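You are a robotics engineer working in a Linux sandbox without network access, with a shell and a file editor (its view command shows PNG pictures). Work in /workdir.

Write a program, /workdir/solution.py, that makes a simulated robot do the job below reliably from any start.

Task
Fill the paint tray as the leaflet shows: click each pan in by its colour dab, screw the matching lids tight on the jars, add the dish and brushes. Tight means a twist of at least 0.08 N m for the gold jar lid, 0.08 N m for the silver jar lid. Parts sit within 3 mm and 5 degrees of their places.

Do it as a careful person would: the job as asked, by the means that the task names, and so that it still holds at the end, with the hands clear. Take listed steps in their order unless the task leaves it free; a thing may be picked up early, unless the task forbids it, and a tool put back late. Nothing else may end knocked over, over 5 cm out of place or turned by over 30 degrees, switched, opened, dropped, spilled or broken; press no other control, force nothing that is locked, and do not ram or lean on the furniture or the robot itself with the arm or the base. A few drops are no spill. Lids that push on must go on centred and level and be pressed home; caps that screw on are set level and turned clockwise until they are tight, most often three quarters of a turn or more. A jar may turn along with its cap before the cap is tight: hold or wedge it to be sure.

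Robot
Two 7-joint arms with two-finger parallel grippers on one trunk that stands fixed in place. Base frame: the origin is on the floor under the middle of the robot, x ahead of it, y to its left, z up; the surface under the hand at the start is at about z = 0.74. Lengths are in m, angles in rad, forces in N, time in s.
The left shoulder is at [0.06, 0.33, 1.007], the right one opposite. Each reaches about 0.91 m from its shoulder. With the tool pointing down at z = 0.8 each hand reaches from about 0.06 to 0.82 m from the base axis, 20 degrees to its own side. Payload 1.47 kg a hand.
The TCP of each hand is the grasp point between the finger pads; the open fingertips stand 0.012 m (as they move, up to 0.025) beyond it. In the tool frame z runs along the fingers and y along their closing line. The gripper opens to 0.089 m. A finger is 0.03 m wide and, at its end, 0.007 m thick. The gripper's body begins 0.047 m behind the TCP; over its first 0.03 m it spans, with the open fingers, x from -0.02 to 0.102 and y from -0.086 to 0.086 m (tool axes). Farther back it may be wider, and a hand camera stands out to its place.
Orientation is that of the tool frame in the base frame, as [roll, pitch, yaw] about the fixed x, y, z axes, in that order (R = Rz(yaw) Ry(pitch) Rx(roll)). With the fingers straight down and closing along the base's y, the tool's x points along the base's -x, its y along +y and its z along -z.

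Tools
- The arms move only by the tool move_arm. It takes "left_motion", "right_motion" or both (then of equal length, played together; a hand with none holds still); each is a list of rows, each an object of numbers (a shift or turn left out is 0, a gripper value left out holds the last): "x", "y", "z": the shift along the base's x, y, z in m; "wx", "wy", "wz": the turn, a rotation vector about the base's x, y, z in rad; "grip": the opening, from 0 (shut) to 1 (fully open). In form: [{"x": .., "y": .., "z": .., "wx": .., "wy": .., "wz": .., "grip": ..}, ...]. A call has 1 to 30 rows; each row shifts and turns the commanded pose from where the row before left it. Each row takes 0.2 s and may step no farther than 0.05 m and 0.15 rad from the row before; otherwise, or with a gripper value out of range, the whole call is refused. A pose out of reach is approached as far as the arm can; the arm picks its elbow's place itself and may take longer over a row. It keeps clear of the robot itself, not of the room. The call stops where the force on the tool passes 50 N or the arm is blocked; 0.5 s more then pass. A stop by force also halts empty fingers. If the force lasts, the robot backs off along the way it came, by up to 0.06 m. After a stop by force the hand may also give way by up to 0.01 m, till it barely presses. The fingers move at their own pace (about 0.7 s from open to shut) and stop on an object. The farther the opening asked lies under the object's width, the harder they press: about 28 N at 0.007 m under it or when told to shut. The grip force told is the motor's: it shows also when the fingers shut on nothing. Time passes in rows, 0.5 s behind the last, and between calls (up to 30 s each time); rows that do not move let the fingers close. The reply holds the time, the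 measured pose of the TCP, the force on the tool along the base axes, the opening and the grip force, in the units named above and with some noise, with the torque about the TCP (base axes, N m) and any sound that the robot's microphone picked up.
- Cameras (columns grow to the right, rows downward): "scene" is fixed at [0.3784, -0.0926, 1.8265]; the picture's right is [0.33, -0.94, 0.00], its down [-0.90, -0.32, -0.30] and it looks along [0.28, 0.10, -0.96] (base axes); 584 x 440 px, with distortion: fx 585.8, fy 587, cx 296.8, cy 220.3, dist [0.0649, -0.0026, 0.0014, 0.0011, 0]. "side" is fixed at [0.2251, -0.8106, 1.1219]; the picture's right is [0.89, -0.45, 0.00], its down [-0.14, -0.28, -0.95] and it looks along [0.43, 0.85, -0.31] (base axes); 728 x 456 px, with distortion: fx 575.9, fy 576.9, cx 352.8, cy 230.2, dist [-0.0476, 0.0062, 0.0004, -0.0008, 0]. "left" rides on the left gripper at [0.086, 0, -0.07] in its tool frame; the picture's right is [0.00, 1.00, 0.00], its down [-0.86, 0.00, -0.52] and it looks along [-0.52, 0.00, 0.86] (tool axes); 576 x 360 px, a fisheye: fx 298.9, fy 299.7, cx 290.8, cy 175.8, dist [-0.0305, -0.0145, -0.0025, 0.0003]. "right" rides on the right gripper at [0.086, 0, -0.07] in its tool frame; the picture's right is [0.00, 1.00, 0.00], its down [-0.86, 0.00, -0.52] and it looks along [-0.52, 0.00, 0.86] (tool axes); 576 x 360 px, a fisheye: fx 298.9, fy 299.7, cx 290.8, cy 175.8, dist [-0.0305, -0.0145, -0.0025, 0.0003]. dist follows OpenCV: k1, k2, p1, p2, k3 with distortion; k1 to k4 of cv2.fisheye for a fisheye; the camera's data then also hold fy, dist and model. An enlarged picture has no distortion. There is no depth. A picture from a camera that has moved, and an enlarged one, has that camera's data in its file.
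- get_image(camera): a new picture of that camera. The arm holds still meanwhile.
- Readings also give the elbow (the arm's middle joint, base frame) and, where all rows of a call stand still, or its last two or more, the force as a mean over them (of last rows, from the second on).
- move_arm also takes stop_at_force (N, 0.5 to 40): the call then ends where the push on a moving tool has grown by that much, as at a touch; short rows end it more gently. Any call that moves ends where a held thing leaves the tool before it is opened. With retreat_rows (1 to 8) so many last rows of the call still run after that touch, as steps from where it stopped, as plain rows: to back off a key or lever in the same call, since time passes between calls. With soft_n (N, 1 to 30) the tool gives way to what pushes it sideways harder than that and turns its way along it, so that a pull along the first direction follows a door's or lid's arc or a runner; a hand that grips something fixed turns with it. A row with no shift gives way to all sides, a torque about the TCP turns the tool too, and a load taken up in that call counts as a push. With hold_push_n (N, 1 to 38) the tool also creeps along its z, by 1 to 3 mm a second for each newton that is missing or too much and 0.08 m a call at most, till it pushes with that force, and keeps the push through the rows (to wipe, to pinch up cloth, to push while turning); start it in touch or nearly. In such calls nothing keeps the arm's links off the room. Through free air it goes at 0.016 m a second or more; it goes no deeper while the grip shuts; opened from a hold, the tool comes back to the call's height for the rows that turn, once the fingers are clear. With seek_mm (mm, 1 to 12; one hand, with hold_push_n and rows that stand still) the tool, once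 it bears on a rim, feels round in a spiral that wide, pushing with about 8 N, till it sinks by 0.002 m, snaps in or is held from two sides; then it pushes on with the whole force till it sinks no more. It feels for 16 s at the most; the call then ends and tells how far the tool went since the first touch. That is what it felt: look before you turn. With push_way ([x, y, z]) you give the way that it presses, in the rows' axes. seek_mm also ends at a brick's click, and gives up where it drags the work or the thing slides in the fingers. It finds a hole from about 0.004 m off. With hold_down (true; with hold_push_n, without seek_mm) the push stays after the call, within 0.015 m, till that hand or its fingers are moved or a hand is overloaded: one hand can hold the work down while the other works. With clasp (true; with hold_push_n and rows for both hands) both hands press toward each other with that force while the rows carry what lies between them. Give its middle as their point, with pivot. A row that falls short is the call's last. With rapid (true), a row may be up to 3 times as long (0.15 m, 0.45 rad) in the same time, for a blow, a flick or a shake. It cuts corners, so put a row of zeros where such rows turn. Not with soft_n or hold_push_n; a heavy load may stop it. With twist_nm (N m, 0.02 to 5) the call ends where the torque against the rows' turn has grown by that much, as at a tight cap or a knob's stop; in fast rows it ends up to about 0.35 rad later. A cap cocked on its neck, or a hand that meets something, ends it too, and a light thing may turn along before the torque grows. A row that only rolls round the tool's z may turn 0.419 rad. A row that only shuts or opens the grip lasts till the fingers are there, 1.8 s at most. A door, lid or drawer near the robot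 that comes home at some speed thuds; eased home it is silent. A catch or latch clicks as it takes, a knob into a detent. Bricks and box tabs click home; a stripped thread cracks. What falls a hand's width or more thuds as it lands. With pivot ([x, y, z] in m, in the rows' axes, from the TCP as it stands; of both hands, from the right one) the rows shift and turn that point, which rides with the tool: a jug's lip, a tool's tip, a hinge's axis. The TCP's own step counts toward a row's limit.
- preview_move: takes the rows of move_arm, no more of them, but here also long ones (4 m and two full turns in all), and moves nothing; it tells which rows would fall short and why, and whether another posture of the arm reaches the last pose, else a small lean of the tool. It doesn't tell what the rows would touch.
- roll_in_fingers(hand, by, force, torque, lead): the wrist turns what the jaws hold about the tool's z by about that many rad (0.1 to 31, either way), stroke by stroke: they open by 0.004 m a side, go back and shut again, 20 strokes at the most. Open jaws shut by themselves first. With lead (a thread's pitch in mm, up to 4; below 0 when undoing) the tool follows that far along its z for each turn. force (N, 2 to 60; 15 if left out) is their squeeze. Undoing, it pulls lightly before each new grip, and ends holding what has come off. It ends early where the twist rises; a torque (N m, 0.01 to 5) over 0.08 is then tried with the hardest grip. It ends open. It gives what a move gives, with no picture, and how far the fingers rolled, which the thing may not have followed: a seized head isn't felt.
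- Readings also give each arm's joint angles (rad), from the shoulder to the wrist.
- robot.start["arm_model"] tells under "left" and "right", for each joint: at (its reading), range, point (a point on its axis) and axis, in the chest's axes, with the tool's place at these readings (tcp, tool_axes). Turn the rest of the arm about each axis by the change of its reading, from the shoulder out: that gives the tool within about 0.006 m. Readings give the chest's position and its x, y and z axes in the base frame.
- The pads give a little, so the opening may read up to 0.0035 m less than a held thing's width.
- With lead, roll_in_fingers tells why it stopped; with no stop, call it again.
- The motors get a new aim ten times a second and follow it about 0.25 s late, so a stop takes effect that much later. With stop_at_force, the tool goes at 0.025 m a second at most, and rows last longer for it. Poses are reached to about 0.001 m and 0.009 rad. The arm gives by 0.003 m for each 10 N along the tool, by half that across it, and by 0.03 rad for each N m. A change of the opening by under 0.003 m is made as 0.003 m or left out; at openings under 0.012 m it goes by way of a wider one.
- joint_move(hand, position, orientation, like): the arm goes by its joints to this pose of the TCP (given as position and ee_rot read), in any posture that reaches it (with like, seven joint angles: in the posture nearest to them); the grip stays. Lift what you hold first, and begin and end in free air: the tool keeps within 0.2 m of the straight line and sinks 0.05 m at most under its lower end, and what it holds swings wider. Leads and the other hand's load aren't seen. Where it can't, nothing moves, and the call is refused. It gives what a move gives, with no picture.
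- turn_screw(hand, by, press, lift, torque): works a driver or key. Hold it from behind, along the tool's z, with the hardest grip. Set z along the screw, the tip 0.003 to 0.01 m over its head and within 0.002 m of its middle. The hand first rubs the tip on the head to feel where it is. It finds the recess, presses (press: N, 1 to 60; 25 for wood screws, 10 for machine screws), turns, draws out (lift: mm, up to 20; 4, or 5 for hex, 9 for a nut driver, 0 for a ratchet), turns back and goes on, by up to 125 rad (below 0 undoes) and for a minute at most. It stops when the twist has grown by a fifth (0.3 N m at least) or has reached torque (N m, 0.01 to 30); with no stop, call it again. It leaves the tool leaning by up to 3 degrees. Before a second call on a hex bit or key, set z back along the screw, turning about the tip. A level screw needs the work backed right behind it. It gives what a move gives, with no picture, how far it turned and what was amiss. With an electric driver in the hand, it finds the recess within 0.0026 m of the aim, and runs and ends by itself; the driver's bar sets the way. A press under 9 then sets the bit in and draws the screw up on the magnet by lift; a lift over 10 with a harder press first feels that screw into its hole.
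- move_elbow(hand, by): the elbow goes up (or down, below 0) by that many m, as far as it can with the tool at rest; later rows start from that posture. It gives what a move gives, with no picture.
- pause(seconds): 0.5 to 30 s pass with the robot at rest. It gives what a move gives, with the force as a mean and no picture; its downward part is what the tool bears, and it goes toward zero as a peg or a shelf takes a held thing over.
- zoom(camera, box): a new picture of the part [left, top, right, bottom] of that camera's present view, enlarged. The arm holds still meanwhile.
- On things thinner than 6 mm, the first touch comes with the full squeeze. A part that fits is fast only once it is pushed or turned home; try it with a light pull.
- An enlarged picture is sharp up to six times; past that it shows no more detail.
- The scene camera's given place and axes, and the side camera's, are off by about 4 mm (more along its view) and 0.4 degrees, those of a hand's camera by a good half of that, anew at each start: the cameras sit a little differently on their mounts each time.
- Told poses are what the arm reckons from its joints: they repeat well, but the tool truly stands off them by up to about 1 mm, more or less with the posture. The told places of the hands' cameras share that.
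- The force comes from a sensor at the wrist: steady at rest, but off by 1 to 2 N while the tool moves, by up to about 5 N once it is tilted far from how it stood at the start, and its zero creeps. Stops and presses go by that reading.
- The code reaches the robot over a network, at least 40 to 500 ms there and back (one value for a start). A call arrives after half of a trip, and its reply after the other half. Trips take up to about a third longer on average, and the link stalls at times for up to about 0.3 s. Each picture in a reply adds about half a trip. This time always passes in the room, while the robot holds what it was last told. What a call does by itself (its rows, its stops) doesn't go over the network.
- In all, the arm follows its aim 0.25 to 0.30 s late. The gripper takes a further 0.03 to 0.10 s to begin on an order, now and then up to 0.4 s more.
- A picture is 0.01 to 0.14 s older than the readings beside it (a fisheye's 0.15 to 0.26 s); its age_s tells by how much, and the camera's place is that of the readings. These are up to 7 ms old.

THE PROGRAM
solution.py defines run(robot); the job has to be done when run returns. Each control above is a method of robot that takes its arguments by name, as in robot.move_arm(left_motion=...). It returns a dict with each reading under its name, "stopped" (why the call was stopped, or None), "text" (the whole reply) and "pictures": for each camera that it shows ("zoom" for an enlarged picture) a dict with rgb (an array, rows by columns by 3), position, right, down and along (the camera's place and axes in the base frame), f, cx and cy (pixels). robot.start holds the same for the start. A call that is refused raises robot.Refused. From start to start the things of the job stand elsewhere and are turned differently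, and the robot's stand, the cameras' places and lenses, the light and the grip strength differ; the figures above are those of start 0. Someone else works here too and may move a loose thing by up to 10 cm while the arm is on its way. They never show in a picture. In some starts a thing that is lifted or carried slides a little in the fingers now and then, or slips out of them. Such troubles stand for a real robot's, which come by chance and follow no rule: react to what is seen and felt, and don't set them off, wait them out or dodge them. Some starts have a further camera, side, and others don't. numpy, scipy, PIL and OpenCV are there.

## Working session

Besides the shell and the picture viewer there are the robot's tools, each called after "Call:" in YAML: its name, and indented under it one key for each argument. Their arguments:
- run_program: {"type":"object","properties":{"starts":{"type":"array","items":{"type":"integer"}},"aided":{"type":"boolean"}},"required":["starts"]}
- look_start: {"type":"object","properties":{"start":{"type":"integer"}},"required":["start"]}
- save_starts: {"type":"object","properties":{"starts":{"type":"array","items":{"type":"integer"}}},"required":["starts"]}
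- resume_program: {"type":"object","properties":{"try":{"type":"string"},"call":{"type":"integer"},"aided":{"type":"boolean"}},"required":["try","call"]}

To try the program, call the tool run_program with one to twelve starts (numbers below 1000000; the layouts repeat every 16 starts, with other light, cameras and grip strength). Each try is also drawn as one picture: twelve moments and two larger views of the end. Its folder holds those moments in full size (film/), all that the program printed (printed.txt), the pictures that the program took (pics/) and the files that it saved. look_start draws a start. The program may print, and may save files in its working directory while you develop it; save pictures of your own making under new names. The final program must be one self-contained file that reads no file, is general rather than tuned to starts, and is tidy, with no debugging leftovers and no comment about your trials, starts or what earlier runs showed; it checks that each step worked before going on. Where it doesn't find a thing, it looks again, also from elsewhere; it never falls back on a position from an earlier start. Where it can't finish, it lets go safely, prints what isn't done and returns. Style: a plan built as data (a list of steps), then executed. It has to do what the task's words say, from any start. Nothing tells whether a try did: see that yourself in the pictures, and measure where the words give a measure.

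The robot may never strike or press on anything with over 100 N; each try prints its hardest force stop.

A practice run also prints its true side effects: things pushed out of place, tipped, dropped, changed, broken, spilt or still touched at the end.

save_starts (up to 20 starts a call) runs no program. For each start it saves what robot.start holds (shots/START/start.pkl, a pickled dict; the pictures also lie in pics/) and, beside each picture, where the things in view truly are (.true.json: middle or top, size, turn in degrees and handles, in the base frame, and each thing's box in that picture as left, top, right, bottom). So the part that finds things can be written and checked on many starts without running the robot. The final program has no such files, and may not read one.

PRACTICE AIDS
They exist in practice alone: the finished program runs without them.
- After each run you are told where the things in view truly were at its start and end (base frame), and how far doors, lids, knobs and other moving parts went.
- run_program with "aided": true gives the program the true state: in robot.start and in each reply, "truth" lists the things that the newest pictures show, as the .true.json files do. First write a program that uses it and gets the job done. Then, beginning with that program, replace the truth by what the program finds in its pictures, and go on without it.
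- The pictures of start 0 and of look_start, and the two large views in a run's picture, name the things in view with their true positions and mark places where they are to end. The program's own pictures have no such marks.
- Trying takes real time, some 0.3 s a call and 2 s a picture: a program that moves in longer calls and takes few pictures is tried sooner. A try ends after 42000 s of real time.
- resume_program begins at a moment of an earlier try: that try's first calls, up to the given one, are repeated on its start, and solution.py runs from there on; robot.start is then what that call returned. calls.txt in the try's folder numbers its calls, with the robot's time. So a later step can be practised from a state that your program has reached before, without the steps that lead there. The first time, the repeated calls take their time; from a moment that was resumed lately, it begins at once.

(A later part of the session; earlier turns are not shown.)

View /workdir/v/sc0.png

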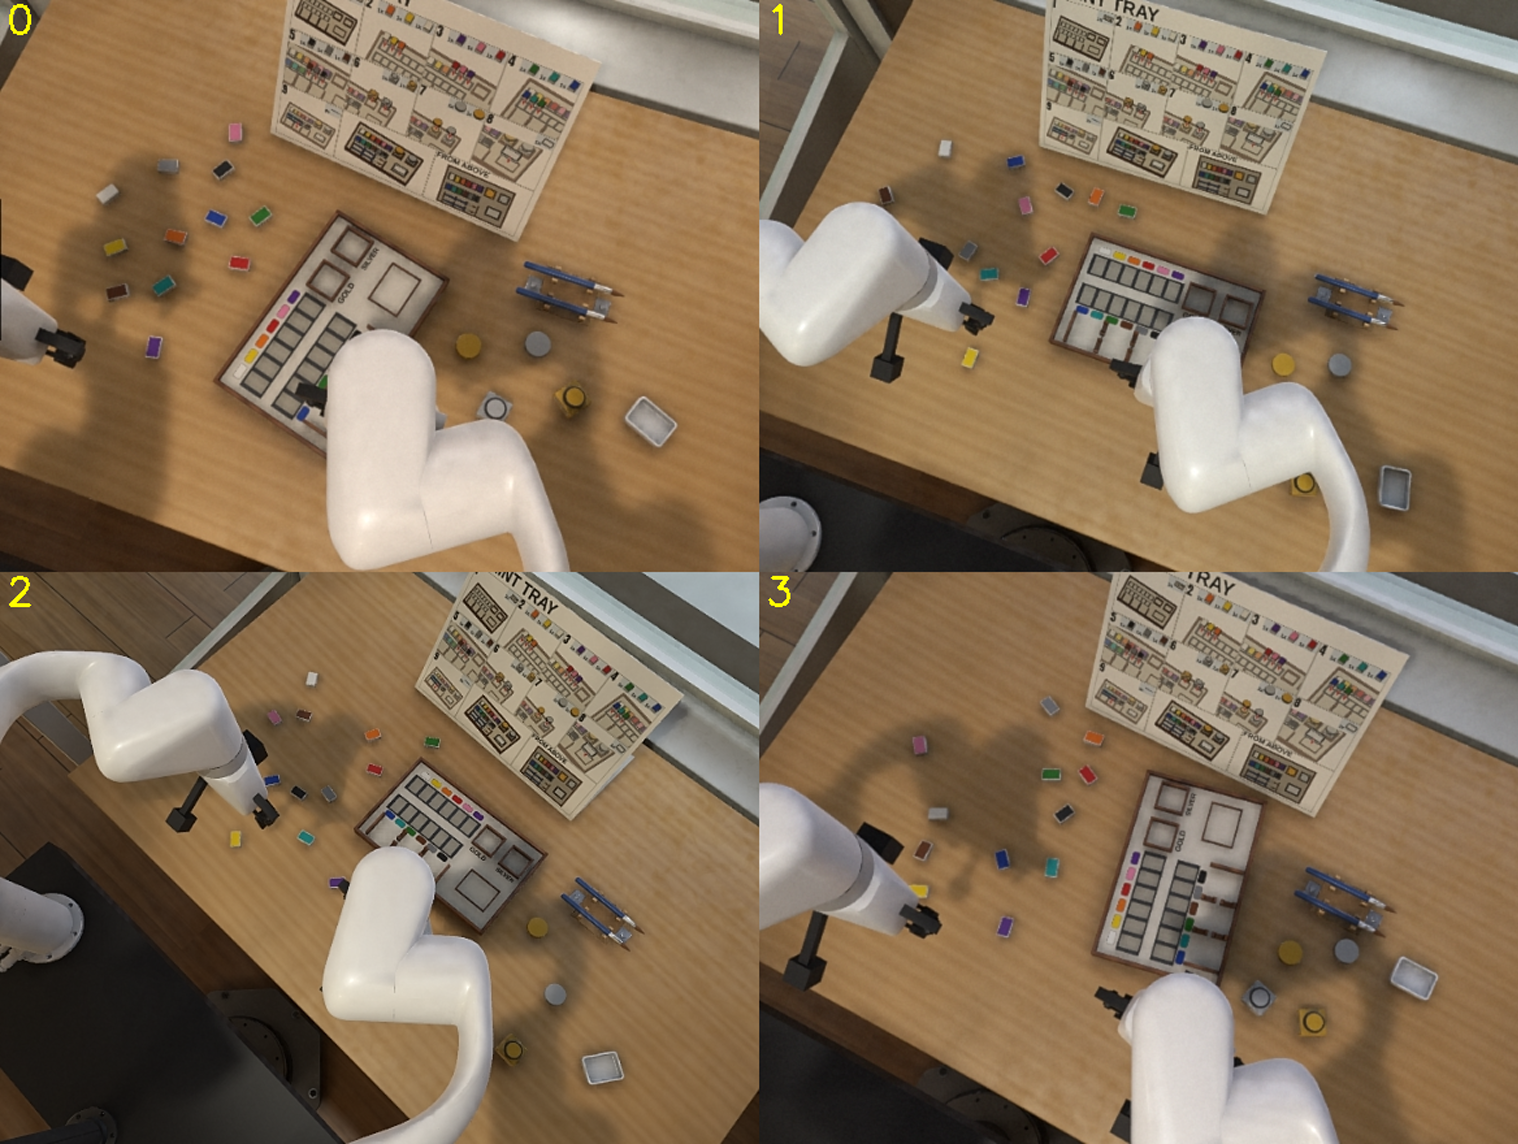

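View /workdir/v/sc1.png

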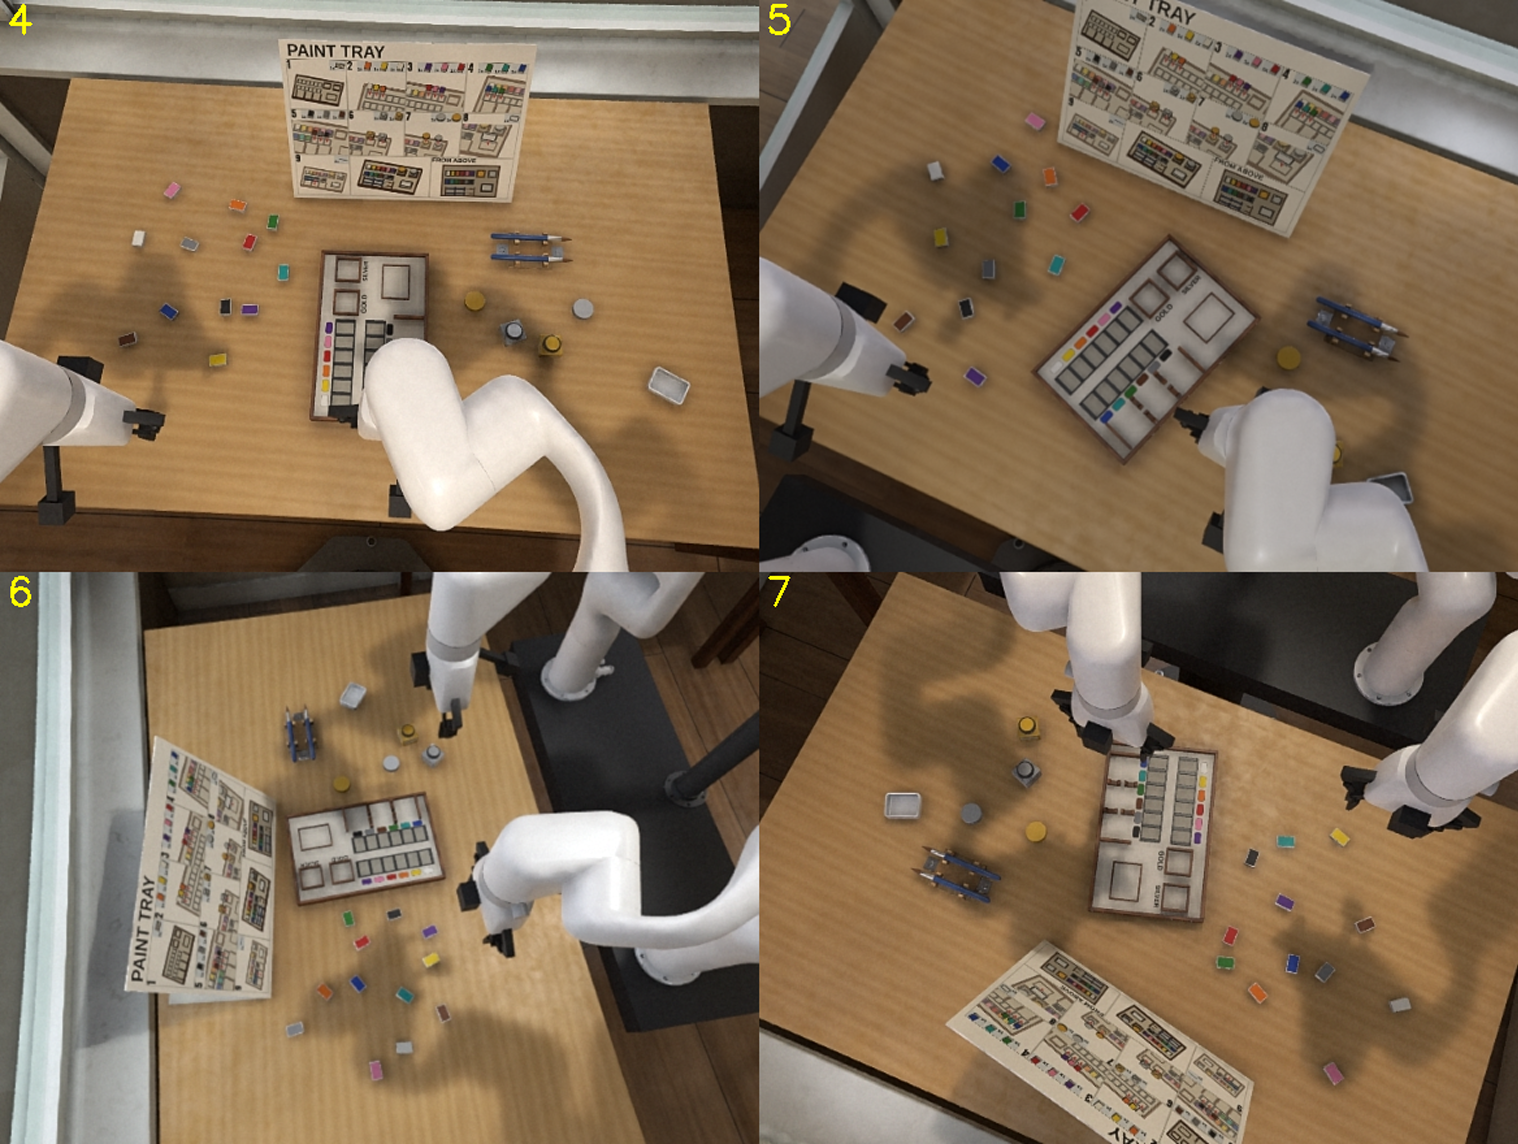

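View /workdir/v/sc2.png

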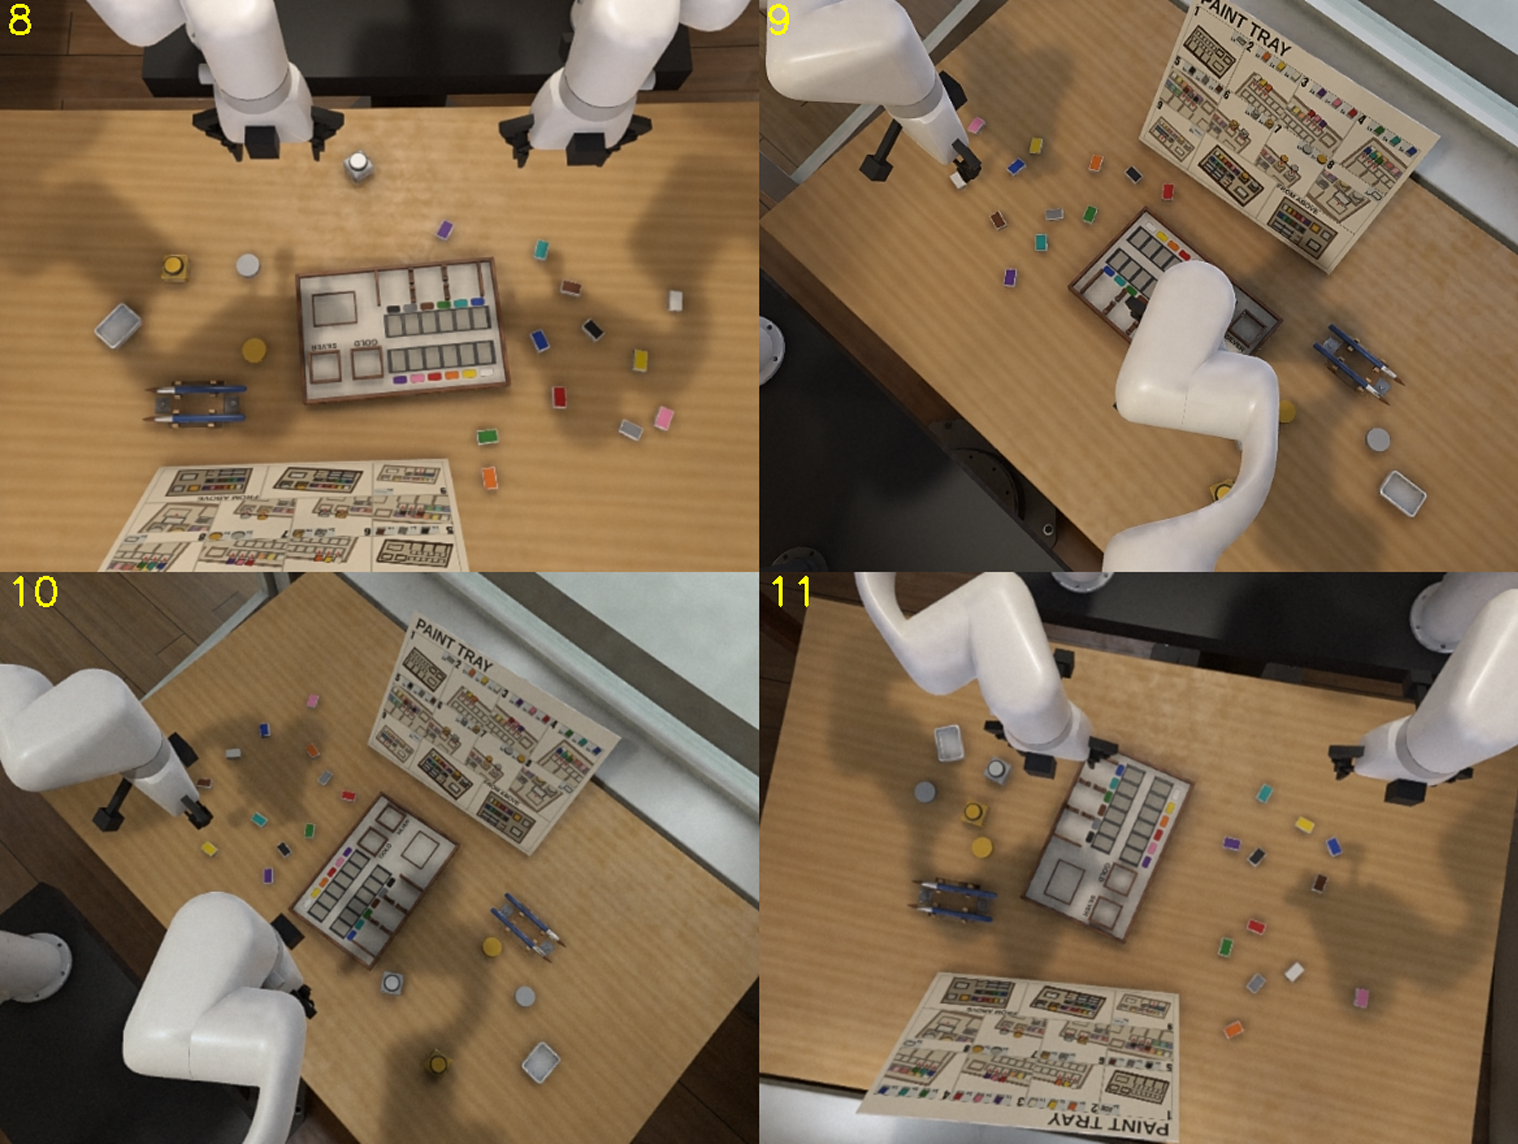

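View /workdir/v/sc3.png

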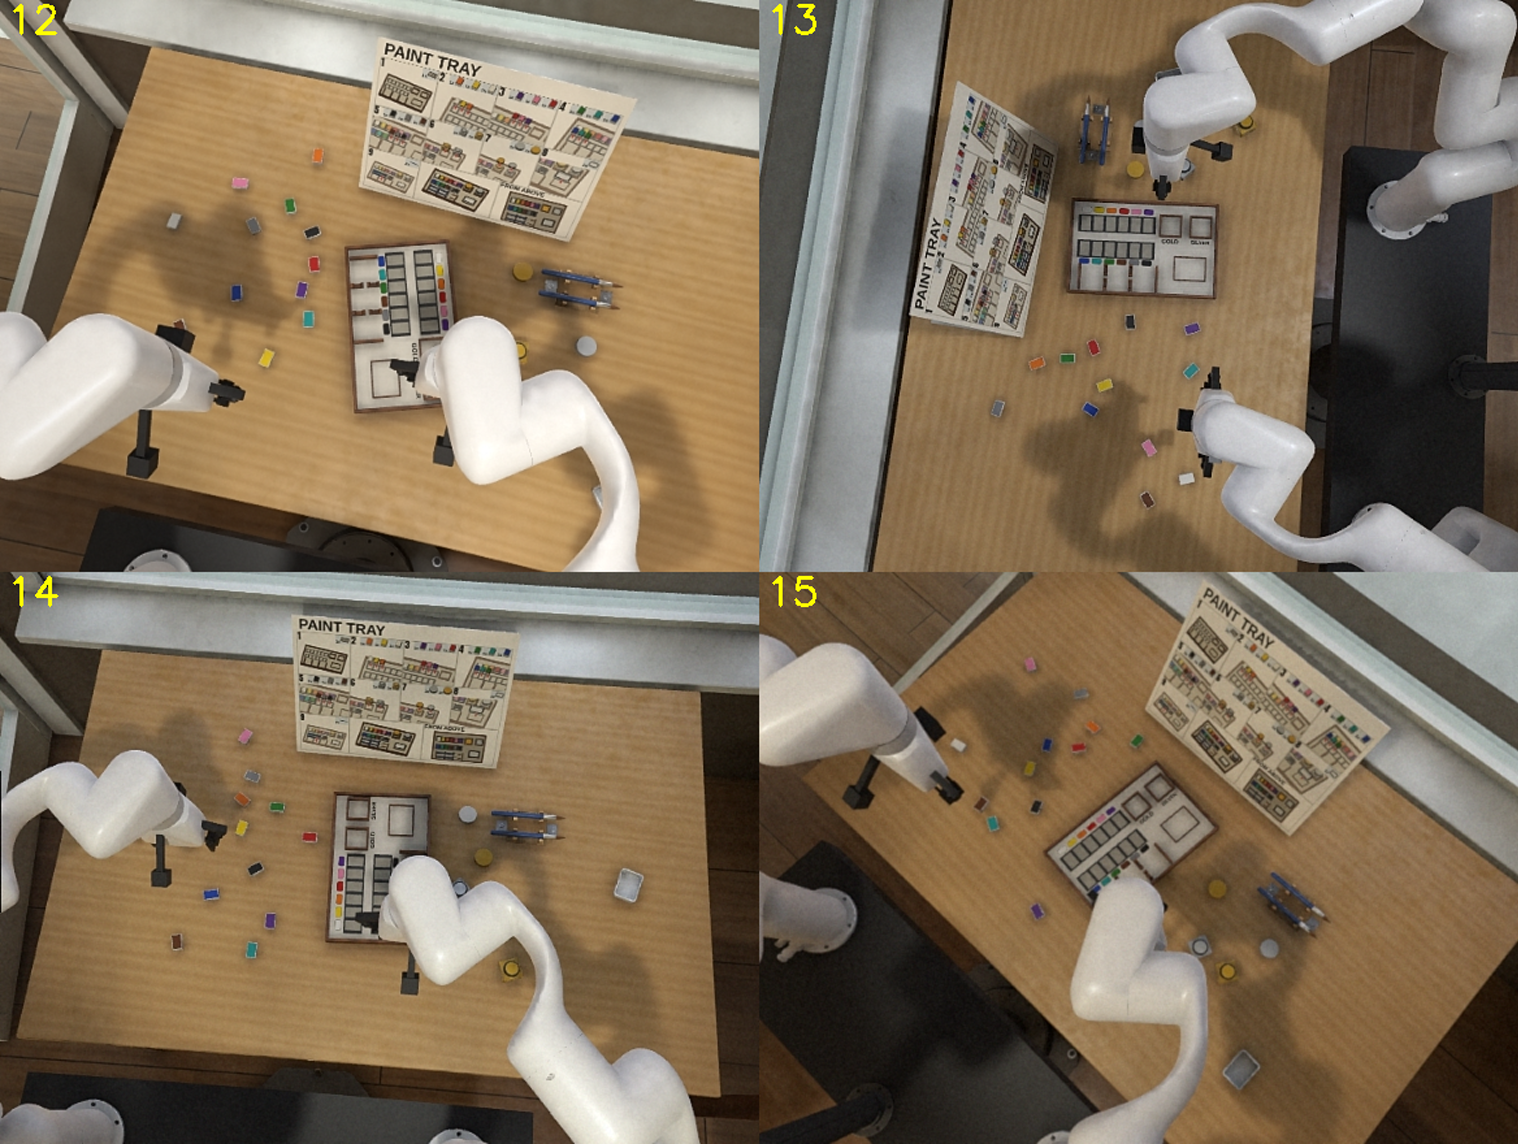

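```bash
cd /workdir; cat > solution.py <<'EOF'
import numpy as np, pickle
from scipy.spatial.transform import Rotation as Rot

def run(robot):
    st = {'r': robot.start}
    print([m for m in dir(robot) if not m.startswith('_')])
    print(robot.start.get('truth'))
    def pose(h):
        r = st['r']
        return np.array(r[h+'_position']), Rot.from_euler('xyz', r[h+'_ee_rot'])
    def go(h, p, R):
        p0, R0 = pose(h)
        d = np.array(p)-p0; w = (R*R0.inv()).as_rotvec()
        n = int(max(np.linalg.norm(d)/0.04, np.linalg.norm(w)/0.12))+1
        rows = [dict(x=d[0]/n,y=d[1]/n,z=d[2]/n,wx=w[0]/n,wy=w[1]/n,wz=w[2]/n)]*n
        st['r'] = robot.move_arm(**{h+'_motion': rows})
        print(st['r']['text'], list(st['r'].get('pictures', {})))
    D = Rot.from_euler('xyz',[np.pi,0,np.pi])
    saved = {}
    def pic(name, r):
        saved[name] = {k: v for k, v in r.items()}
        print(name, list(r['pictures']), r['clock'])
    go('left', [0.35,0.45,1.05], D)
    go('right', [0.35,-0.45,1.05], D)
    pic('scene', robot.get_image(camera='scene'))
    pic('zt', robot.zoom(camera='scene', box=[150,150,360,370]))
    pic('zl', robot.zoom(camera='scene', box=[200,0,470,200]))
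    pic('zb', robot.zoom(camera='scene', box=[340,180,540,360]))
    pic('zp', robot.zoom(camera='scene', box=[50,80,250,290]))
    go('right', [0.62,0.0,1.12], Rot.from_euler('y',-0.45)*D)
    pic('leaf', robot.get_image(camera='right'))
    for i,b in enumerate([[150,20,430,220],[150,20,290,120],[290,20,430,120],[150,120,290,220],[290,120,430,220]]):
        pic('leafz%d'%i, robot.zoom(camera='right', box=b))
    go('right', [0.60,0.06,0.95], D)
    pic('tray', robot.get_image(camera='right'))
    go('right', [0.52,0.06,0.86], D)
    pic('tray2', robot.get_image(camera='right'))
    go('right', [0.66,0.04,0.86], D)
    pic('tray3', robot.get_image(camera='right'))
    go('right', [0.62,-0.24,0.86], D)
    pic('jars', robot.get_image(camera='right'))
    go('right', [0.76,-0.24,0.86], D)
    pic('brush', robot.get_image(camera='right'))
    pickle.dump(saved, open('saved.pkl','wb'))
EOF
```

```text
(no output)
```

Call:
run_program:
  starts: [0]
  aided: true

```text
start 0: the program crashed; ended at 5 s after 3 calls; force stops 0; side effects: none; picture: runs/002_start0/film.png
truly, at the start (base frame, m): paint tray middle [0.594, 0.064, 0.755], turned -14.0 degrees; gold wax jar middle [0.613, -0.283, 0.757], turned -38.0 degrees; silver wax jar middle [0.561, -0.186, 0.757], turned -102.0 degrees; mixing dish middle [0.619, -0.393, 0.748], turned -113.0 degrees; blue paintbrush middle [0.739, -0.24, 0.756], turned -90.0 degrees; blue paintbrush middle [0.781, -0.24, 0.756], turned -90.0 degrees; white paint pan middle [0.681, 0.463, 0.746], turned 61.0 degrees; yellow paint pan middle [0.606, 0.416, 0.746], turned 44.0 degrees; orange paint pan middle [0.652, 0.339, 0.746], turned 5.0 degrees; red paint pan middle [0.645, 0.233, 0.746], turned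 12.0 degrees; pink paint pan middle [0.841, 0.321, 0.746], turned 113.0 degrees; purple paint pan middle [0.487, 0.299, 0.746], turned -77.0 degrees; blue paint pan middle [0.699, 0.293, 0.746], turned 175.0 degrees; teal paint pan middle [0.576, 0.324, 0.746], turned 56.0 degrees; green paint pan middle [0.724, 0.231, 0.746], turned 59.0 degrees; brown paint pan middle [0.545, 0.384, 0.746], turned -144.0 degrees
truly, at the end (base frame, m): paint tray middle [0.594, 0.064, 0.755], turned -14.0 degrees; gold wax jar middle [0.613, -0.283, 0.757], turned -38.0 degrees; silver wax jar middle [0.561, -0.186, 0.757], turned -102.0 degrees; mixing dish middle [0.619, -0.393, 0.748], turned -113.0 degrees; blue paintbrush middle [0.739, -0.24, 0.756], turned -90.0 degrees; blue paintbrush middle [0.781, -0.24, 0.756], turned -90.0 degrees; white paint pan middle [0.681, 0.463, 0.746], turned 61.0 degrees; yellow paint pan middle [0.606, 0.416, 0.746], turned 44.0 degrees; orange paint pan middle [0.652, 0.339, 0.746], turned 5.0 degrees; red paint pan middle [0.645, 0.233, 0.746], turned 12.0 degrees; pink paint pan middle [0.841, 0.321, 0.746], turned 113.0 degrees; purple paint pan middle [0.487, 0.299, 0.746], turned -77.0 degrees; blue paint pan middle [0.699, 0.293, 0.746], turned 175.0 degrees; teal paint pan middle [0.576, 0.324, 0.746], turned 56.0 degrees; green paint pan middle [0.724, 0.231, 0.746], turned 59.0 degrees; brown paint pan middle [0.545, 0.384, 0.746], turned -144.0 degrees
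 0.324, 0.746], 'size': [0.019, 0.03, 0.012], 'yaw': 56.0, 'tilt': 0, 'foot_top_z': [0.74, 0.751]}, {'name': 'green paint pan', 'centre': [0.724, 0.231, 0.746], 'size': [0.019, 0.03, 0.012], 'yaw': 59.0, 'tilt': 0, 'foot_top_z': [0.74, 0.751]}, {'name': 'brown paint pan', 'centre': [0.545, 0.384, 0.746], 'size': [0.019, 0.03, 0.012], 'yaw': -144.0, 'tilt': 0, 'foot_top_z': [0.74, 0.751]}]
clock: 1.5
left_position: [0.3499, 0.4502, 1.0503]
left_ee_rot: [-3.14, 0.002, -3.141]
left_ft_force: [-0.1, 0.0, 0.0]
left_torque: [-0.01, -0.02, 0.0]
left_gripper_width: 0.0888
left_grip_force: 0.0
left_joint angles: [-1.04, -0.656, 0.473, 2.307, 0.286, 1.44, 2.447]
left_elbow: [0.0092, 0.1951, 1.2681]
right_position: [0.4588, -0.0602, 1.0402]
right_ee_rot: [-3.142, 0.0, -3.142]
right_ft_force: [-0.1, -0.1, 0.0]
right_torque: [0.02, -0.01, 0.0]
right_gripper_width: 0.0888
right_grip_force: 0.1
right_joint angles: [0.529, 0.007, 0.066, 1.822, 0.0, 1.312, -2.546]
right_elbow: [0.105, -0.2991, 1.2998]
left joints allow a turn about the tool's z of: [6.283, -1.745]
chest position: [0.0, 0.0001, 1.007]
chest axes: [[1.0, 0.0001, 0.0], [-0.0001, 1.0, 0.0], [0.0, 0.0, 1.0]] []
clock: 4.4
left_position: [0.3501, 0.4499, 1.05]
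left_ee_rot: [3.141, 0.0, -3.141]
left_ft_force: [-0.2, 0.3, -0.2]
left_torque: [-0.04, -0.03, 0.0]
left_gripper_width: 0.0888
left_grip_force: 0.0
left_joint angles: [-1.04, -0.658, 0.475, 2.307, 0.286, 1.442, 2.449]
left_elbow: [0.009, 0.1949, 1.2672]
right_position: [0.3496, -0.4495, 1.0495]
right_ee_rot: [3.14, 0.0, -3.14]
right_ft_force: [0.4, 0.1, 0.1]
right_torque: [-0.02, 0.06, 0.0]
right_gripper_width: 0.0888
right_grip_force: 0.0
right_joint angles: [0.559, -0.784, -0.658, 2.295, -0.445, 1.52, -3.061]
right_elbow: [-0.0728, -0.4509, 1.2439]
right joints allow a turn about the tool's z of: [6.283, -1.047]
chest position: [0.0, 0.0002, 1.007]
chest axes: [[1.0, 0.0, 0.0], [0.0, 1.0, -0.0001], [0.0, 0.0001, 1.0]] []
Traceback (most recent call last):
  File "solution.py", line 25, in run
    pic('scene', robot.get_image(camera='scene'))
    ~~~^^^^^^^^^^^^^^^^^^^^^^^^^^^^^^^^^^^^^^^^^^
  File "solution.py", line 22, in pic
    print(name, list(r['pictures']), r['clock'])
                                     ~^^^^^^^^^
KeyError: 'clock'
```

```bash
cd /workdir; sed -i "s/print(name, list(r\['pictures'\]), r\['clock'\])/pass/; s/print(st\['r'\]\['text'\], list(st\['r'\].get('pictures', {})))/pass/; /robot.start.get('truth')/d" solution.py; ls runs/002_start0 runs/002_start0/*; head -c 600 runs/002_start0/printed.txt; cat runs/002_start0/calls.txt | cut -c1-300
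```

```text
runs/002_start0/calls.txt
runs/002_start0/film.png
runs/002_start0/printed.txt
runs/002_start0/solution.py

runs/002_start0:
calls.txt
film
film.png
pics
printed.txt
solution.py

runs/002_start0/film:
00_0s.png
01_0s.png
02_0s.png
03_5s.png
04_5s.png
05_5s.png
06_5s.png
07_5s.png
08_5s.png
09_5s.png
10_5s.png
11_5s.png

runs/002_start0/pics:
000_left.json
000_left.png
000_right.json
000_right.png
000_scene.json
000_scene.png
000_side.json
000_side.png
003_scene.json
003_scene.png
['Refused', 'start']
[{'name': 'paint tray', 'centre': [0.594, 0.064, 0.755], 'size': [0.31, 0.2, 0.03], 'yaw': -14.0, 'tilt': 0, 'foot_top_z': [0.74, 0.77]}, {'name': 'gold wax jar', 'centre': [0.613, -0.283, 0.757], 'size': [0.038, 0.038, 0.034], 'yaw': -38.0, 'tilt': 0, 'foot_top_z': [0.74, 0.774]}, {'name': 'silver wax jar', 'centre': [0.561, -0.186, 0.757], 'size': [0.038, 0.038, 0.034], 'yaw': -102.0, 'tilt': 0, 'foot_top_z': [0.74, 0.774]}, {'name': 'mixing dish', 'centre': [0.619, -0.393, 0.748], 'size': [0.06, 0.044, 0.016], 'yaw': -113.0, 'tilt': 0, 'foot_top_z': [0.74, 0.756]}, {'na1 1.5 s move_arm
2 4.4 s move_arm
3 4.6 s get_image
```

Call:
run_program:
  starts: [0]
  aided: true

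```text
start 0: the program ran to its end; ended at 23 s after 24 calls; force stops 0; side effects: none; picture: runs/003_start0/film.png
truly, at the start (base frame, m): paint tray middle [0.594, 0.064, 0.755], turned -14.0 degrees; gold wax jar middle [0.613, -0.283, 0.757], turned -38.0 degrees; silver wax jar middle [0.561, -0.186, 0.757], turned -102.0 degrees; mixing dish middle [0.619, -0.393, 0.748], turned -113.0 degrees; blue paintbrush middle [0.739, -0.24, 0.756], turned -90.0 degrees; blue paintbrush middle [0.781, -0.24, 0.756], turned -90.0 degrees; white paint pan middle [0.681, 0.463, 0.746], turned 61.0 degrees; yellow paint pan middle [0.606, 0.416, 0.746], turned 44.0 degrees; orange paint pan middle [0.652, 0.339, 0.746], turned 5.0 degrees; red paint pan middle [0.645, 0.233, 0.746], turned 12.0 degrees; pink paint pan middle [0.841, 0.321, 0.746], turned 113.0 degrees; purple paint pan middle [0.487, 0.299, 0.746], turned -77.0 degrees; blue paint pan middle [0.699, 0.293, 0.746], turned 175.0 degrees; teal paint pan middle [0.576, 0.324, 0.746], turned 56.0 degrees; green paint pan middle [0.724, 0.231, 0.746], turned 59.0 degrees; brown paint pan middle [0.545, 0.384, 0.746], turned -144.0 degrees
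truly, at the end (base frame, m): paint tray middle [0.594, 0.064, 0.755], turned -14.0 degrees; gold wax jar middle [0.613, -0.283, 0.757], turned -38.0 degrees; silver wax jar middle [0.561, -0.186, 0.757], turned -102.0 degrees; mixing dish middle [0.619, -0.393, 0.748], turned -113.0 degrees; blue paintbrush middle [0.739, -0.24, 0.756], turned -90.0 degrees; blue paintbrush middle [0.781, -0.24, 0.756], turned -90.0 degrees; white paint pan middle [0.681, 0.463, 0.746], turned 61.0 degrees; yellow paint pan middle [0.606, 0.416, 0.746], turned 44.0 degrees; orange paint pan middle [0.652, 0.339, 0.746], turned 5.0 degrees; red paint pan middle [0.645, 0.233, 0.746], turned 12.0 degrees; pink paint pan middle [0.841, 0.321, 0.746], turned 113.0 degrees; purple paint pan middle [0.487, 0.299, 0.746], turned -77.0 degrees; blue paint pan middle [0.699, 0.293, 0.746], turned 175.0 degrees; teal paint pan middle [0.576, 0.324, 0.746], turned 56.0 degrees; green paint pan middle [0.724, 0.231, 0.746], turned 59.0 degrees; brown paint pan middle [0.545, 0.384, 0.746], turned -144.0 degrees
['Refused', 'start']
```

```bash
cd /workdir; ls runs/003_start0 runs/003_start0/pics | tr '\n' ' '; python3 -c "
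import pickle
s=pickle.load(open('runs/003_start0/saved.pkl','rb'))
for k,v in s.items():
    for c,p in v['pictures'].items(): print(k,c,p['rgb'].shape,p['f'],p['cx'],p['cy'],p.get('model'),[t['name'] for t in v.get('truth',[])][-7:], list(v))
for k in ['zp','zb','jars']:
  for t in s[k]['truth']:
    if 'lid' in t['name'] or 'black' in t['name'] or 'gr' in t['name'] or 'rest' in t['name']: print(t)
"
```

```text
runs/003_start0: calls.txt film film.png pics printed.txt saved.pkl solution.py  runs/003_start0/pics: 000_left.json 000_left.png 000_right.json 000_right.png 000_scene.json 000_scene.png 000_side.json 000_side.png 004_scene.json 004_scene.png 005_zoom.json 005_zoom.png 006_zoom.json 006_zoom.png 007_zoom.json 007_zoom.png 008_zoom.json 008_zoom.png 010_right.json 010_right.png 011_zoom.json 011_zoom.png 012_zoom.json 012_zoom.png 014_zoom.json 014_zoom.png 015_zoom.json 015_zoom.png 016_zoom.json 016_zoom.png 018_right.json 018_right.png 020_right.json 020_right.png 023_right.json 023_right.png 025_right.json 025_right.png 028_right.json 028_right.png scene scene (440, 584, 3) 585.8 296.8 220.3 radial ['red paint pan', 'pink paint pan', 'purple paint pan', 'blue paint pan', 'teal paint pan', 'green paint pan', 'brown paint pan'] ['stopped', 'text', 'taken', 'truth', 'pictures']
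zt zoom (443, 584, 3) 1186.1 376.1 141.9 None ['red paint pan', 'pink paint pan', 'purple paint pan', 'blue paint pan', 'teal paint pan', 'green paint pan', 'brown paint pan'] ['stopped', 'text', '2.02 times; it has an f, cx and cy of its own', 'truth', 'pictures']
zl zoom (443, 584, 3) 1273.0 209.9 480.3 None ['red paint pan', 'pink paint pan', 'purple paint pan', 'blue paint pan', 'teal paint pan', 'green paint pan', 'brown paint pan'] ['stopped', 'text', '2.17 times; it has an f, cx and cy of its own', 'truth', 'pictures']
zb zoom (443, 584, 3) 1450.5 -58.7 99.4 None ['red paint pan', 'pink paint pan', 'purple paint pan', 'blue paint pan', 'teal paint pan', 'green paint pan', 'brown paint pan'] ['stopped', 'text', '2.48 times; it has an f, cx and cy of its own', 'truth', 'pictures']
zp zoom (443, 584, 3) 1240.8 600.2 295.7 None ['red paint pan', 'pink paint pan', 'purple paint pan', 'blue paint pan', 'teal paint pan', 'green paint pan', 'brown paint pan'] ['stopped', 'text', '2.12 times; it has an f, cx and cy of its own', 'truth', 'pictures']
leaf right (360, 576, 3) 298.9 290.8 175.8 fisheye ['red paint pan', 'pink paint pan', 'purple paint pan', 'blue paint pan', 'teal paint pan', 'green paint pan', 'brown paint pan'] ['stopped', 'text', 'taken', 'truth', 'pictures']
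leafz0 zoom (576, 576, 3) 496.9 289.8 407.6 None ['red paint pan', 'pink paint pan', 'purple paint pan', 'blue paint pan', 'teal paint pan', 'green paint pan', 'brown paint pan'] ['stopped', 'text', '1.66 times; it has an f, cx and cy of its own', 'truth', 'pictures']
leafz1 zoom (576, 576, 3) 991.3 578.5 700.5 None ['red paint pan', 'pink paint pan', 'purple paint pan', 'blue paint pan', 'teal paint pan', 'green paint pan', 'brown paint pan'] ['stopped', 'text', '3.32 times; it has an f, cx and cy of its own', 'truth', 'pictures']
leafz2 zoom (576, 576, 3) 995.3 3.0 701.2 None ['red paint pan', 'pink paint pan', 'purple paint pan', 'blue paint pan', 'teal paint pan', 'green paint pan', 'brown paint pan'] ['stopped', 'text', '3.33 times; it has an f, cx and cy of its own', 'truth', 'pictures']
leafz3 zoom (576, 576, 3) 1110.5 578.9 312.2 None ['red paint pan', 'pink paint pan', 'purple paint pan', 'blue paint pan', 'teal paint pan', 'green paint pan', 'brown paint pan'] ['stopped', 'text', '3.72 times; it has an f, cx and cy of its own', 'truth', 'pictures']
leafz4 zoom (576, 576, 3) 1113.4 2.9 312.1 None ['red paint pan', 'pink paint pan', 'purple paint pan', 'blue paint pan', 'teal paint pan', 'green paint pan', 'brown paint pan'] ['stopped', 'text', '3.72 times; it has an f, cx and cy of its own', 'truth', 'pictures']
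tray right (360, 576, 3) 298.9 290.8 175.8 fisheye ['red paint pan', 'pink paint pan', 'purple paint pan', 'blue paint pan', 'teal paint pan', 'green paint pan', 'brown paint pan'] ['stopped', 'text', 'taken', 'truth', 'pictures']
tray2 right (360, 576, 3) 298.9 290.8 175.8 fisheye ['red paint pan', 'pink paint pan', 'purple paint pan', 'blue paint pan', 'teal paint pan', 'green paint pan', 'brown paint pan'] ['stopped', 'text', 'taken', 'truth', 'pictures']
tray3 right (360, 576, 3) 298.9 290.8 175.8 fisheye ['red paint pan', 'pink paint pan', 'purple paint pan', 'blue paint pan', 'teal paint pan', 'green paint pan', 'brown paint pan'] ['stopped', 'text', 'taken', 'truth', 'pictures']
jars right (360, 576, 3) 298.9 290.8 175.8 fisheye ['red paint pan', 'pink paint pan', 'purple paint pan', 'blue paint pan', 'teal paint pan', 'green paint pan', 'brown paint pan'] ['stopped', 'text', 'taken', 'truth', 'pictures']
brush right (360, 576, 3) 298.9 290.8 175.8 fisheye ['red paint pan', 'pink paint pan', 'purple paint pan', 'blue paint pan', 'teal paint pan', 'green paint pan', 'brown paint pan'] ['stopped', 'text', 'taken', 'truth', 'pictures']
{'name': 'green paint pan', 'centre': [0.724, 0.231, 0.746], 'size': [0.019, 0.03, 0.012], 'yaw': 59.0, 'tilt': 0, 'foot_top_z': [0.74, 0.751]}
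{'name': 'green paint pan', 'centre': [0.724, 0.231, 0.746], 'size': [0.019, 0.03, 0.012], 'yaw': 59.0, 'tilt': 0, 'foot_top_z': [0.74, 0.751]}
{'name': 'green paint pan', 'centre': [0.724, 0.231, 0.746], 'size': [0.019, 0.03, 0.012], 'yaw': 59.0, 'tilt': 0, 'foot_top_z': [0.74, 0.751]}
```

```bash
cd /workdir; cat > mont.py <<'EOF'
import sys,cv2,numpy as np
def mont(files,out,cols=2,scale=1.0):
    ims=[cv2.imread(f) if isinstance(f,str) else f for f in files]
    h=max(i.shape[0] for i in ims); w=max(i.shape[1] for i in ims)
    rows=(len(ims)+cols-1)//cols
    g=np.zeros((rows*h,cols*w,3),np.uint8)
    for k,i in enumerate(ims): g[(k//cols)*h:(k//cols)*h+i.shape[0],(k%cols)*w:(k%cols)*w+i.shape[1]]=i
    if scale!=1: g=cv2.resize(g,None,fx=scale,fy=scale,interpolation=cv2.INTER_CUBIC if scale>1 else cv2.INTER_AREA)
    cv2.imwrite(out,g)
if __name__=='__main__':
    mont(sys.argv[4:],sys.argv[1],int(sys.argv[2]),float(sys.argv[3]))
EOF
P=runs/003_start0/pics; python3 mont.py v/a.png 2 1 $P/005_zoom.png $P/006_zoom.png $P/007_zoom.png $P/008_zoom.png;  python3 mont.py v/b.png 2 1 $P/010_right.png $P/018_right.png $P/020_right.png $P/023_right.png $P/025_right.png $P/028_right.png
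```

```text
(no output)
```

View /workdir/v/a.png

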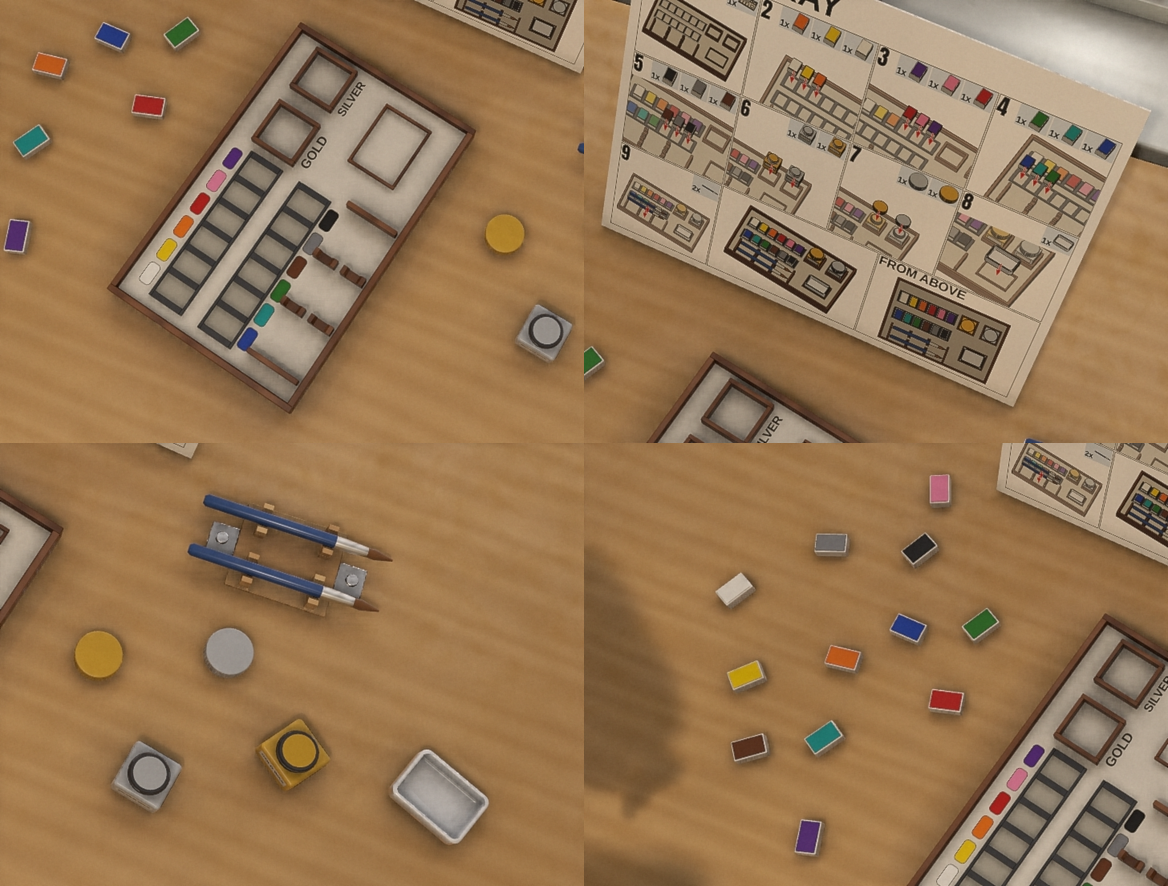

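View /workdir/v/b.png

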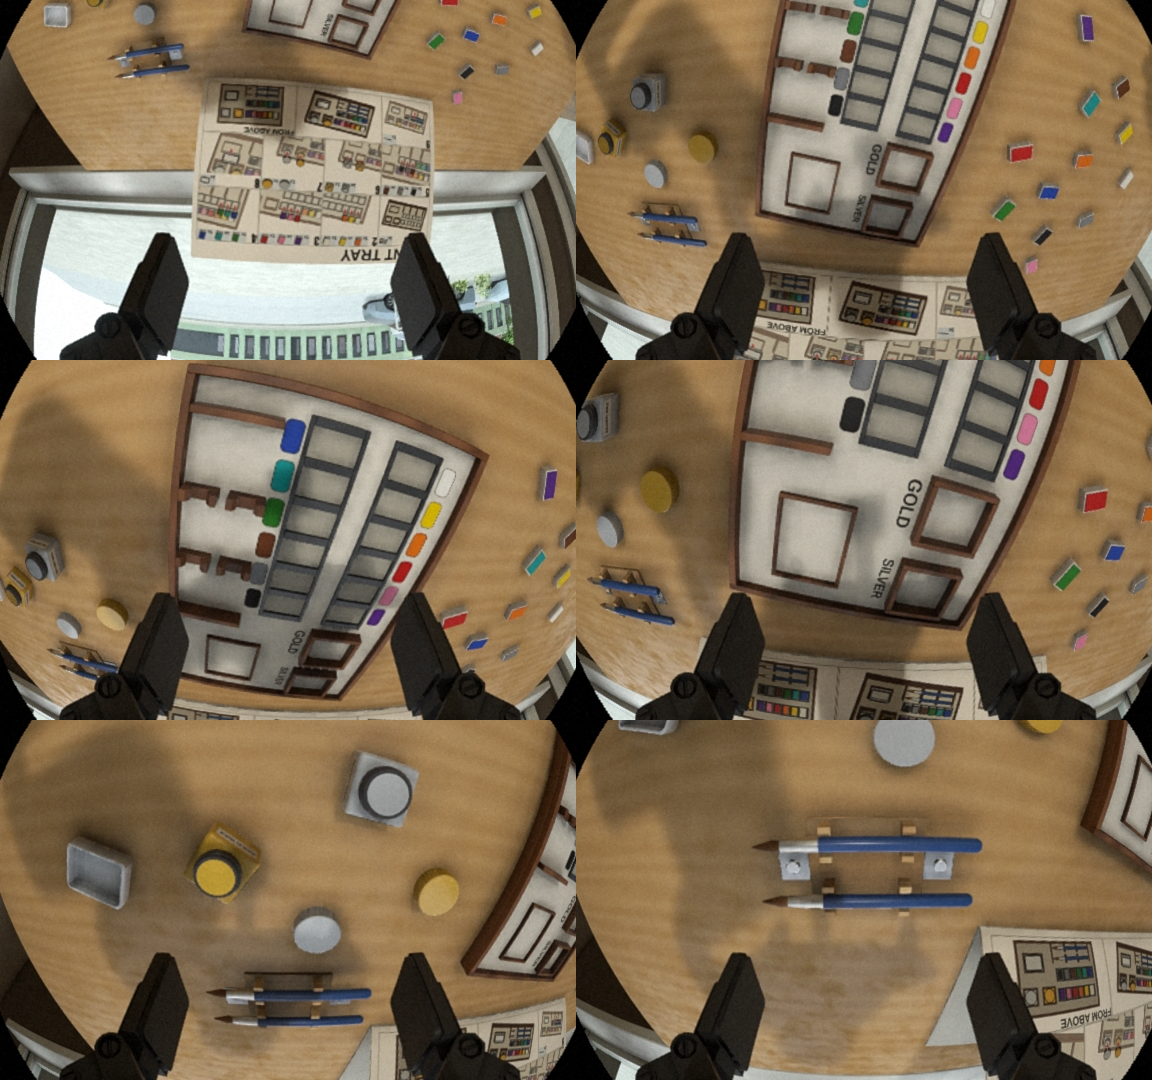

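```bash
cd /workdir; python3 - <<'EOF'
s=open('solution.py').read()
i=s.index("    pic('scene'")
s=s[:i]+'''
    def proj(p, c):
        import cv2
        R = np.array([c['right'],c['down'],c['along']]); q = R@(np.array(p)-c['position'])
        a = q[:2]/q[2]
        if c.get('model')=='fisheye':
            r=np.hypot(*a); t=np.arctan(r); k=c['dist']; a=a*t*(1+k[0]*t**2+k[1]*t**4+k[2]*t**6+k[3]*t**8)/r
        return a*[c['f'],c['fy']]+[c['cx'],c['cy']]
    def zoom_at(name, cam, c, p, half):
        u = proj(p, c); 
        try: pic(name, robot.zoom(camera=cam, box=[int(u[0]-half),int(u[1]-half),int(u[0]+half),int(u[1]+half)]))
        except robot.Refused as e: print(name, e)
    go('right', [0.80,0.03,0.98], Rot.from_euler('y',-0.45)*D)
    pic('leaf', robot.get_image(camera='right'))
    for i,b in enumerate([[110,0,290,140],[290,0,470,140],[200,0,380,140],[110,120,290,260],[290,120,470,260],[200,120,380,260]]):
        pic('leafz%d'%i, robot.zoom(camera='right', box=b))
    go('right', [0.54,0.06,0.86], D)
    r = robot.get_image(camera='right'); pic('tray2', r); c = r['pictures']['right']
    zoom_at('wells','right',c,[0.54,0.10,0.75],60)
    zoom_at('rack','right',c,[0.52,0.02,0.75],60)
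    zoom_at('sock','right',c,[0.68,0.10,0.75],50)
    go('right', [0.62,-0.24,0.84], D)
    r = robot.get_image(camera='right'); pic('jars', r); c = r['pictures']['right']
    zoom_at('gj','right',c,[0.613,-0.283,0.757],48)
    zoom_at('br','right',c,[0.76,-0.24,0.757],80)
    zoom_at('lid','right',c,[0.665,-0.22,0.747],48)
    zoom_at('dish','right',c,[0.619,-0.393,0.748],48)
    c = robot.start['pictures']['side']
    zoom_at('s_gj','side',c,[0.613,-0.283,0.757],45)
    zoom_at('s_sj','side',c,[0.561,-0.186,0.757],45)
    zoom_at('s_br','side',c,[0.76,-0.24,0.757],55)
    zoom_at('s_tr','side',c,[0.594,0.064,0.755],75)
    zoom_at('s_pan','side',c,[0.487,0.299,0.755],40)
    pickle.dump(saved, open('saved.pkl','wb'))
'''
open('solution.py','w').write(s)
EOF
```

```text
(no output)
```

Call:
run_program:
  starts: [0]

```text
start 0: the program ran to its end; ended at 19 s after 26 calls; force stops 0; side effects: none; picture: runs/004_start0/film.png
truly, at the start (base frame, m): paint tray middle [0.594, 0.064, 0.755], turned -14.0 degrees; gold wax jar middle [0.613, -0.283, 0.757], turned -38.0 degrees; silver wax jar middle [0.561, -0.186, 0.757], turned -102.0 degrees; mixing dish middle [0.619, -0.393, 0.748], turned -113.0 degrees; blue paintbrush middle [0.739, -0.24, 0.756], turned -90.0 degrees; blue paintbrush middle [0.781, -0.24, 0.756], turned -90.0 degrees; white paint pan middle [0.681, 0.463, 0.746], turned 61.0 degrees; yellow paint pan middle [0.606, 0.416, 0.746], turned 44.0 degrees; orange paint pan middle [0.652, 0.339, 0.746], turned 5.0 degrees; red paint pan middle [0.645, 0.233, 0.746], turned 12.0 degrees; pink paint pan middle [0.841, 0.321, 0.746], turned 113.0 degrees; purple paint pan middle [0.487, 0.299, 0.746], turned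 -77.0 degrees; blue paint pan middle [0.699, 0.293, 0.746], turned 175.0 degrees; teal paint pan middle [0.576, 0.324, 0.746], turned 56.0 degrees; green paint pan middle [0.724, 0.231, 0.746], turned 59.0 degrees; brown paint pan middle [0.545, 0.384, 0.746], turned -144.0 degrees
truly, at the end (base frame, m): paint tray middle [0.594, 0.064, 0.755], turned -14.0 degrees; gold wax jar middle [0.613, -0.283, 0.757], turned -38.0 degrees; silver wax jar middle [0.561, -0.186, 0.757], turned -102.0 degrees; mixing dish middle [0.619, -0.393, 0.748], turned -113.0 degrees; blue paintbrush middle [0.739, -0.24, 0.756], turned -90.0 degrees; blue paintbrush middle [0.781, -0.24, 0.756], turned -90.0 degrees; white paint pan middle [0.681, 0.463, 0.746], turned 61.0 degrees; yellow paint pan middle [0.606, 0.416, 0.746], turned 44.0 degrees; orange paint pan middle [0.652, 0.339, 0.746], turned 5.0 degrees; red paint pan middle [0.645, 0.233, 0.746], turned 12.0 degrees; pink paint pan middle [0.841, 0.321, 0.746], turned 113.0 degrees; purple paint pan middle [0.487, 0.299, 0.746], turned -77.0 degrees; blue paint pan middle [0.699, 0.293, 0.746], turned 175.0 degrees; teal paint pan middle [0.576, 0.324, 0.746], turned 56.0 degrees; green paint pan middle [0.724, 0.231, 0.746], turned 59.0 degrees; brown paint pan middle [0.545, 0.384, 0.746], turned -144.0 degrees
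['Refused', 'start']
br 385 is not a number from 0 to 360
```

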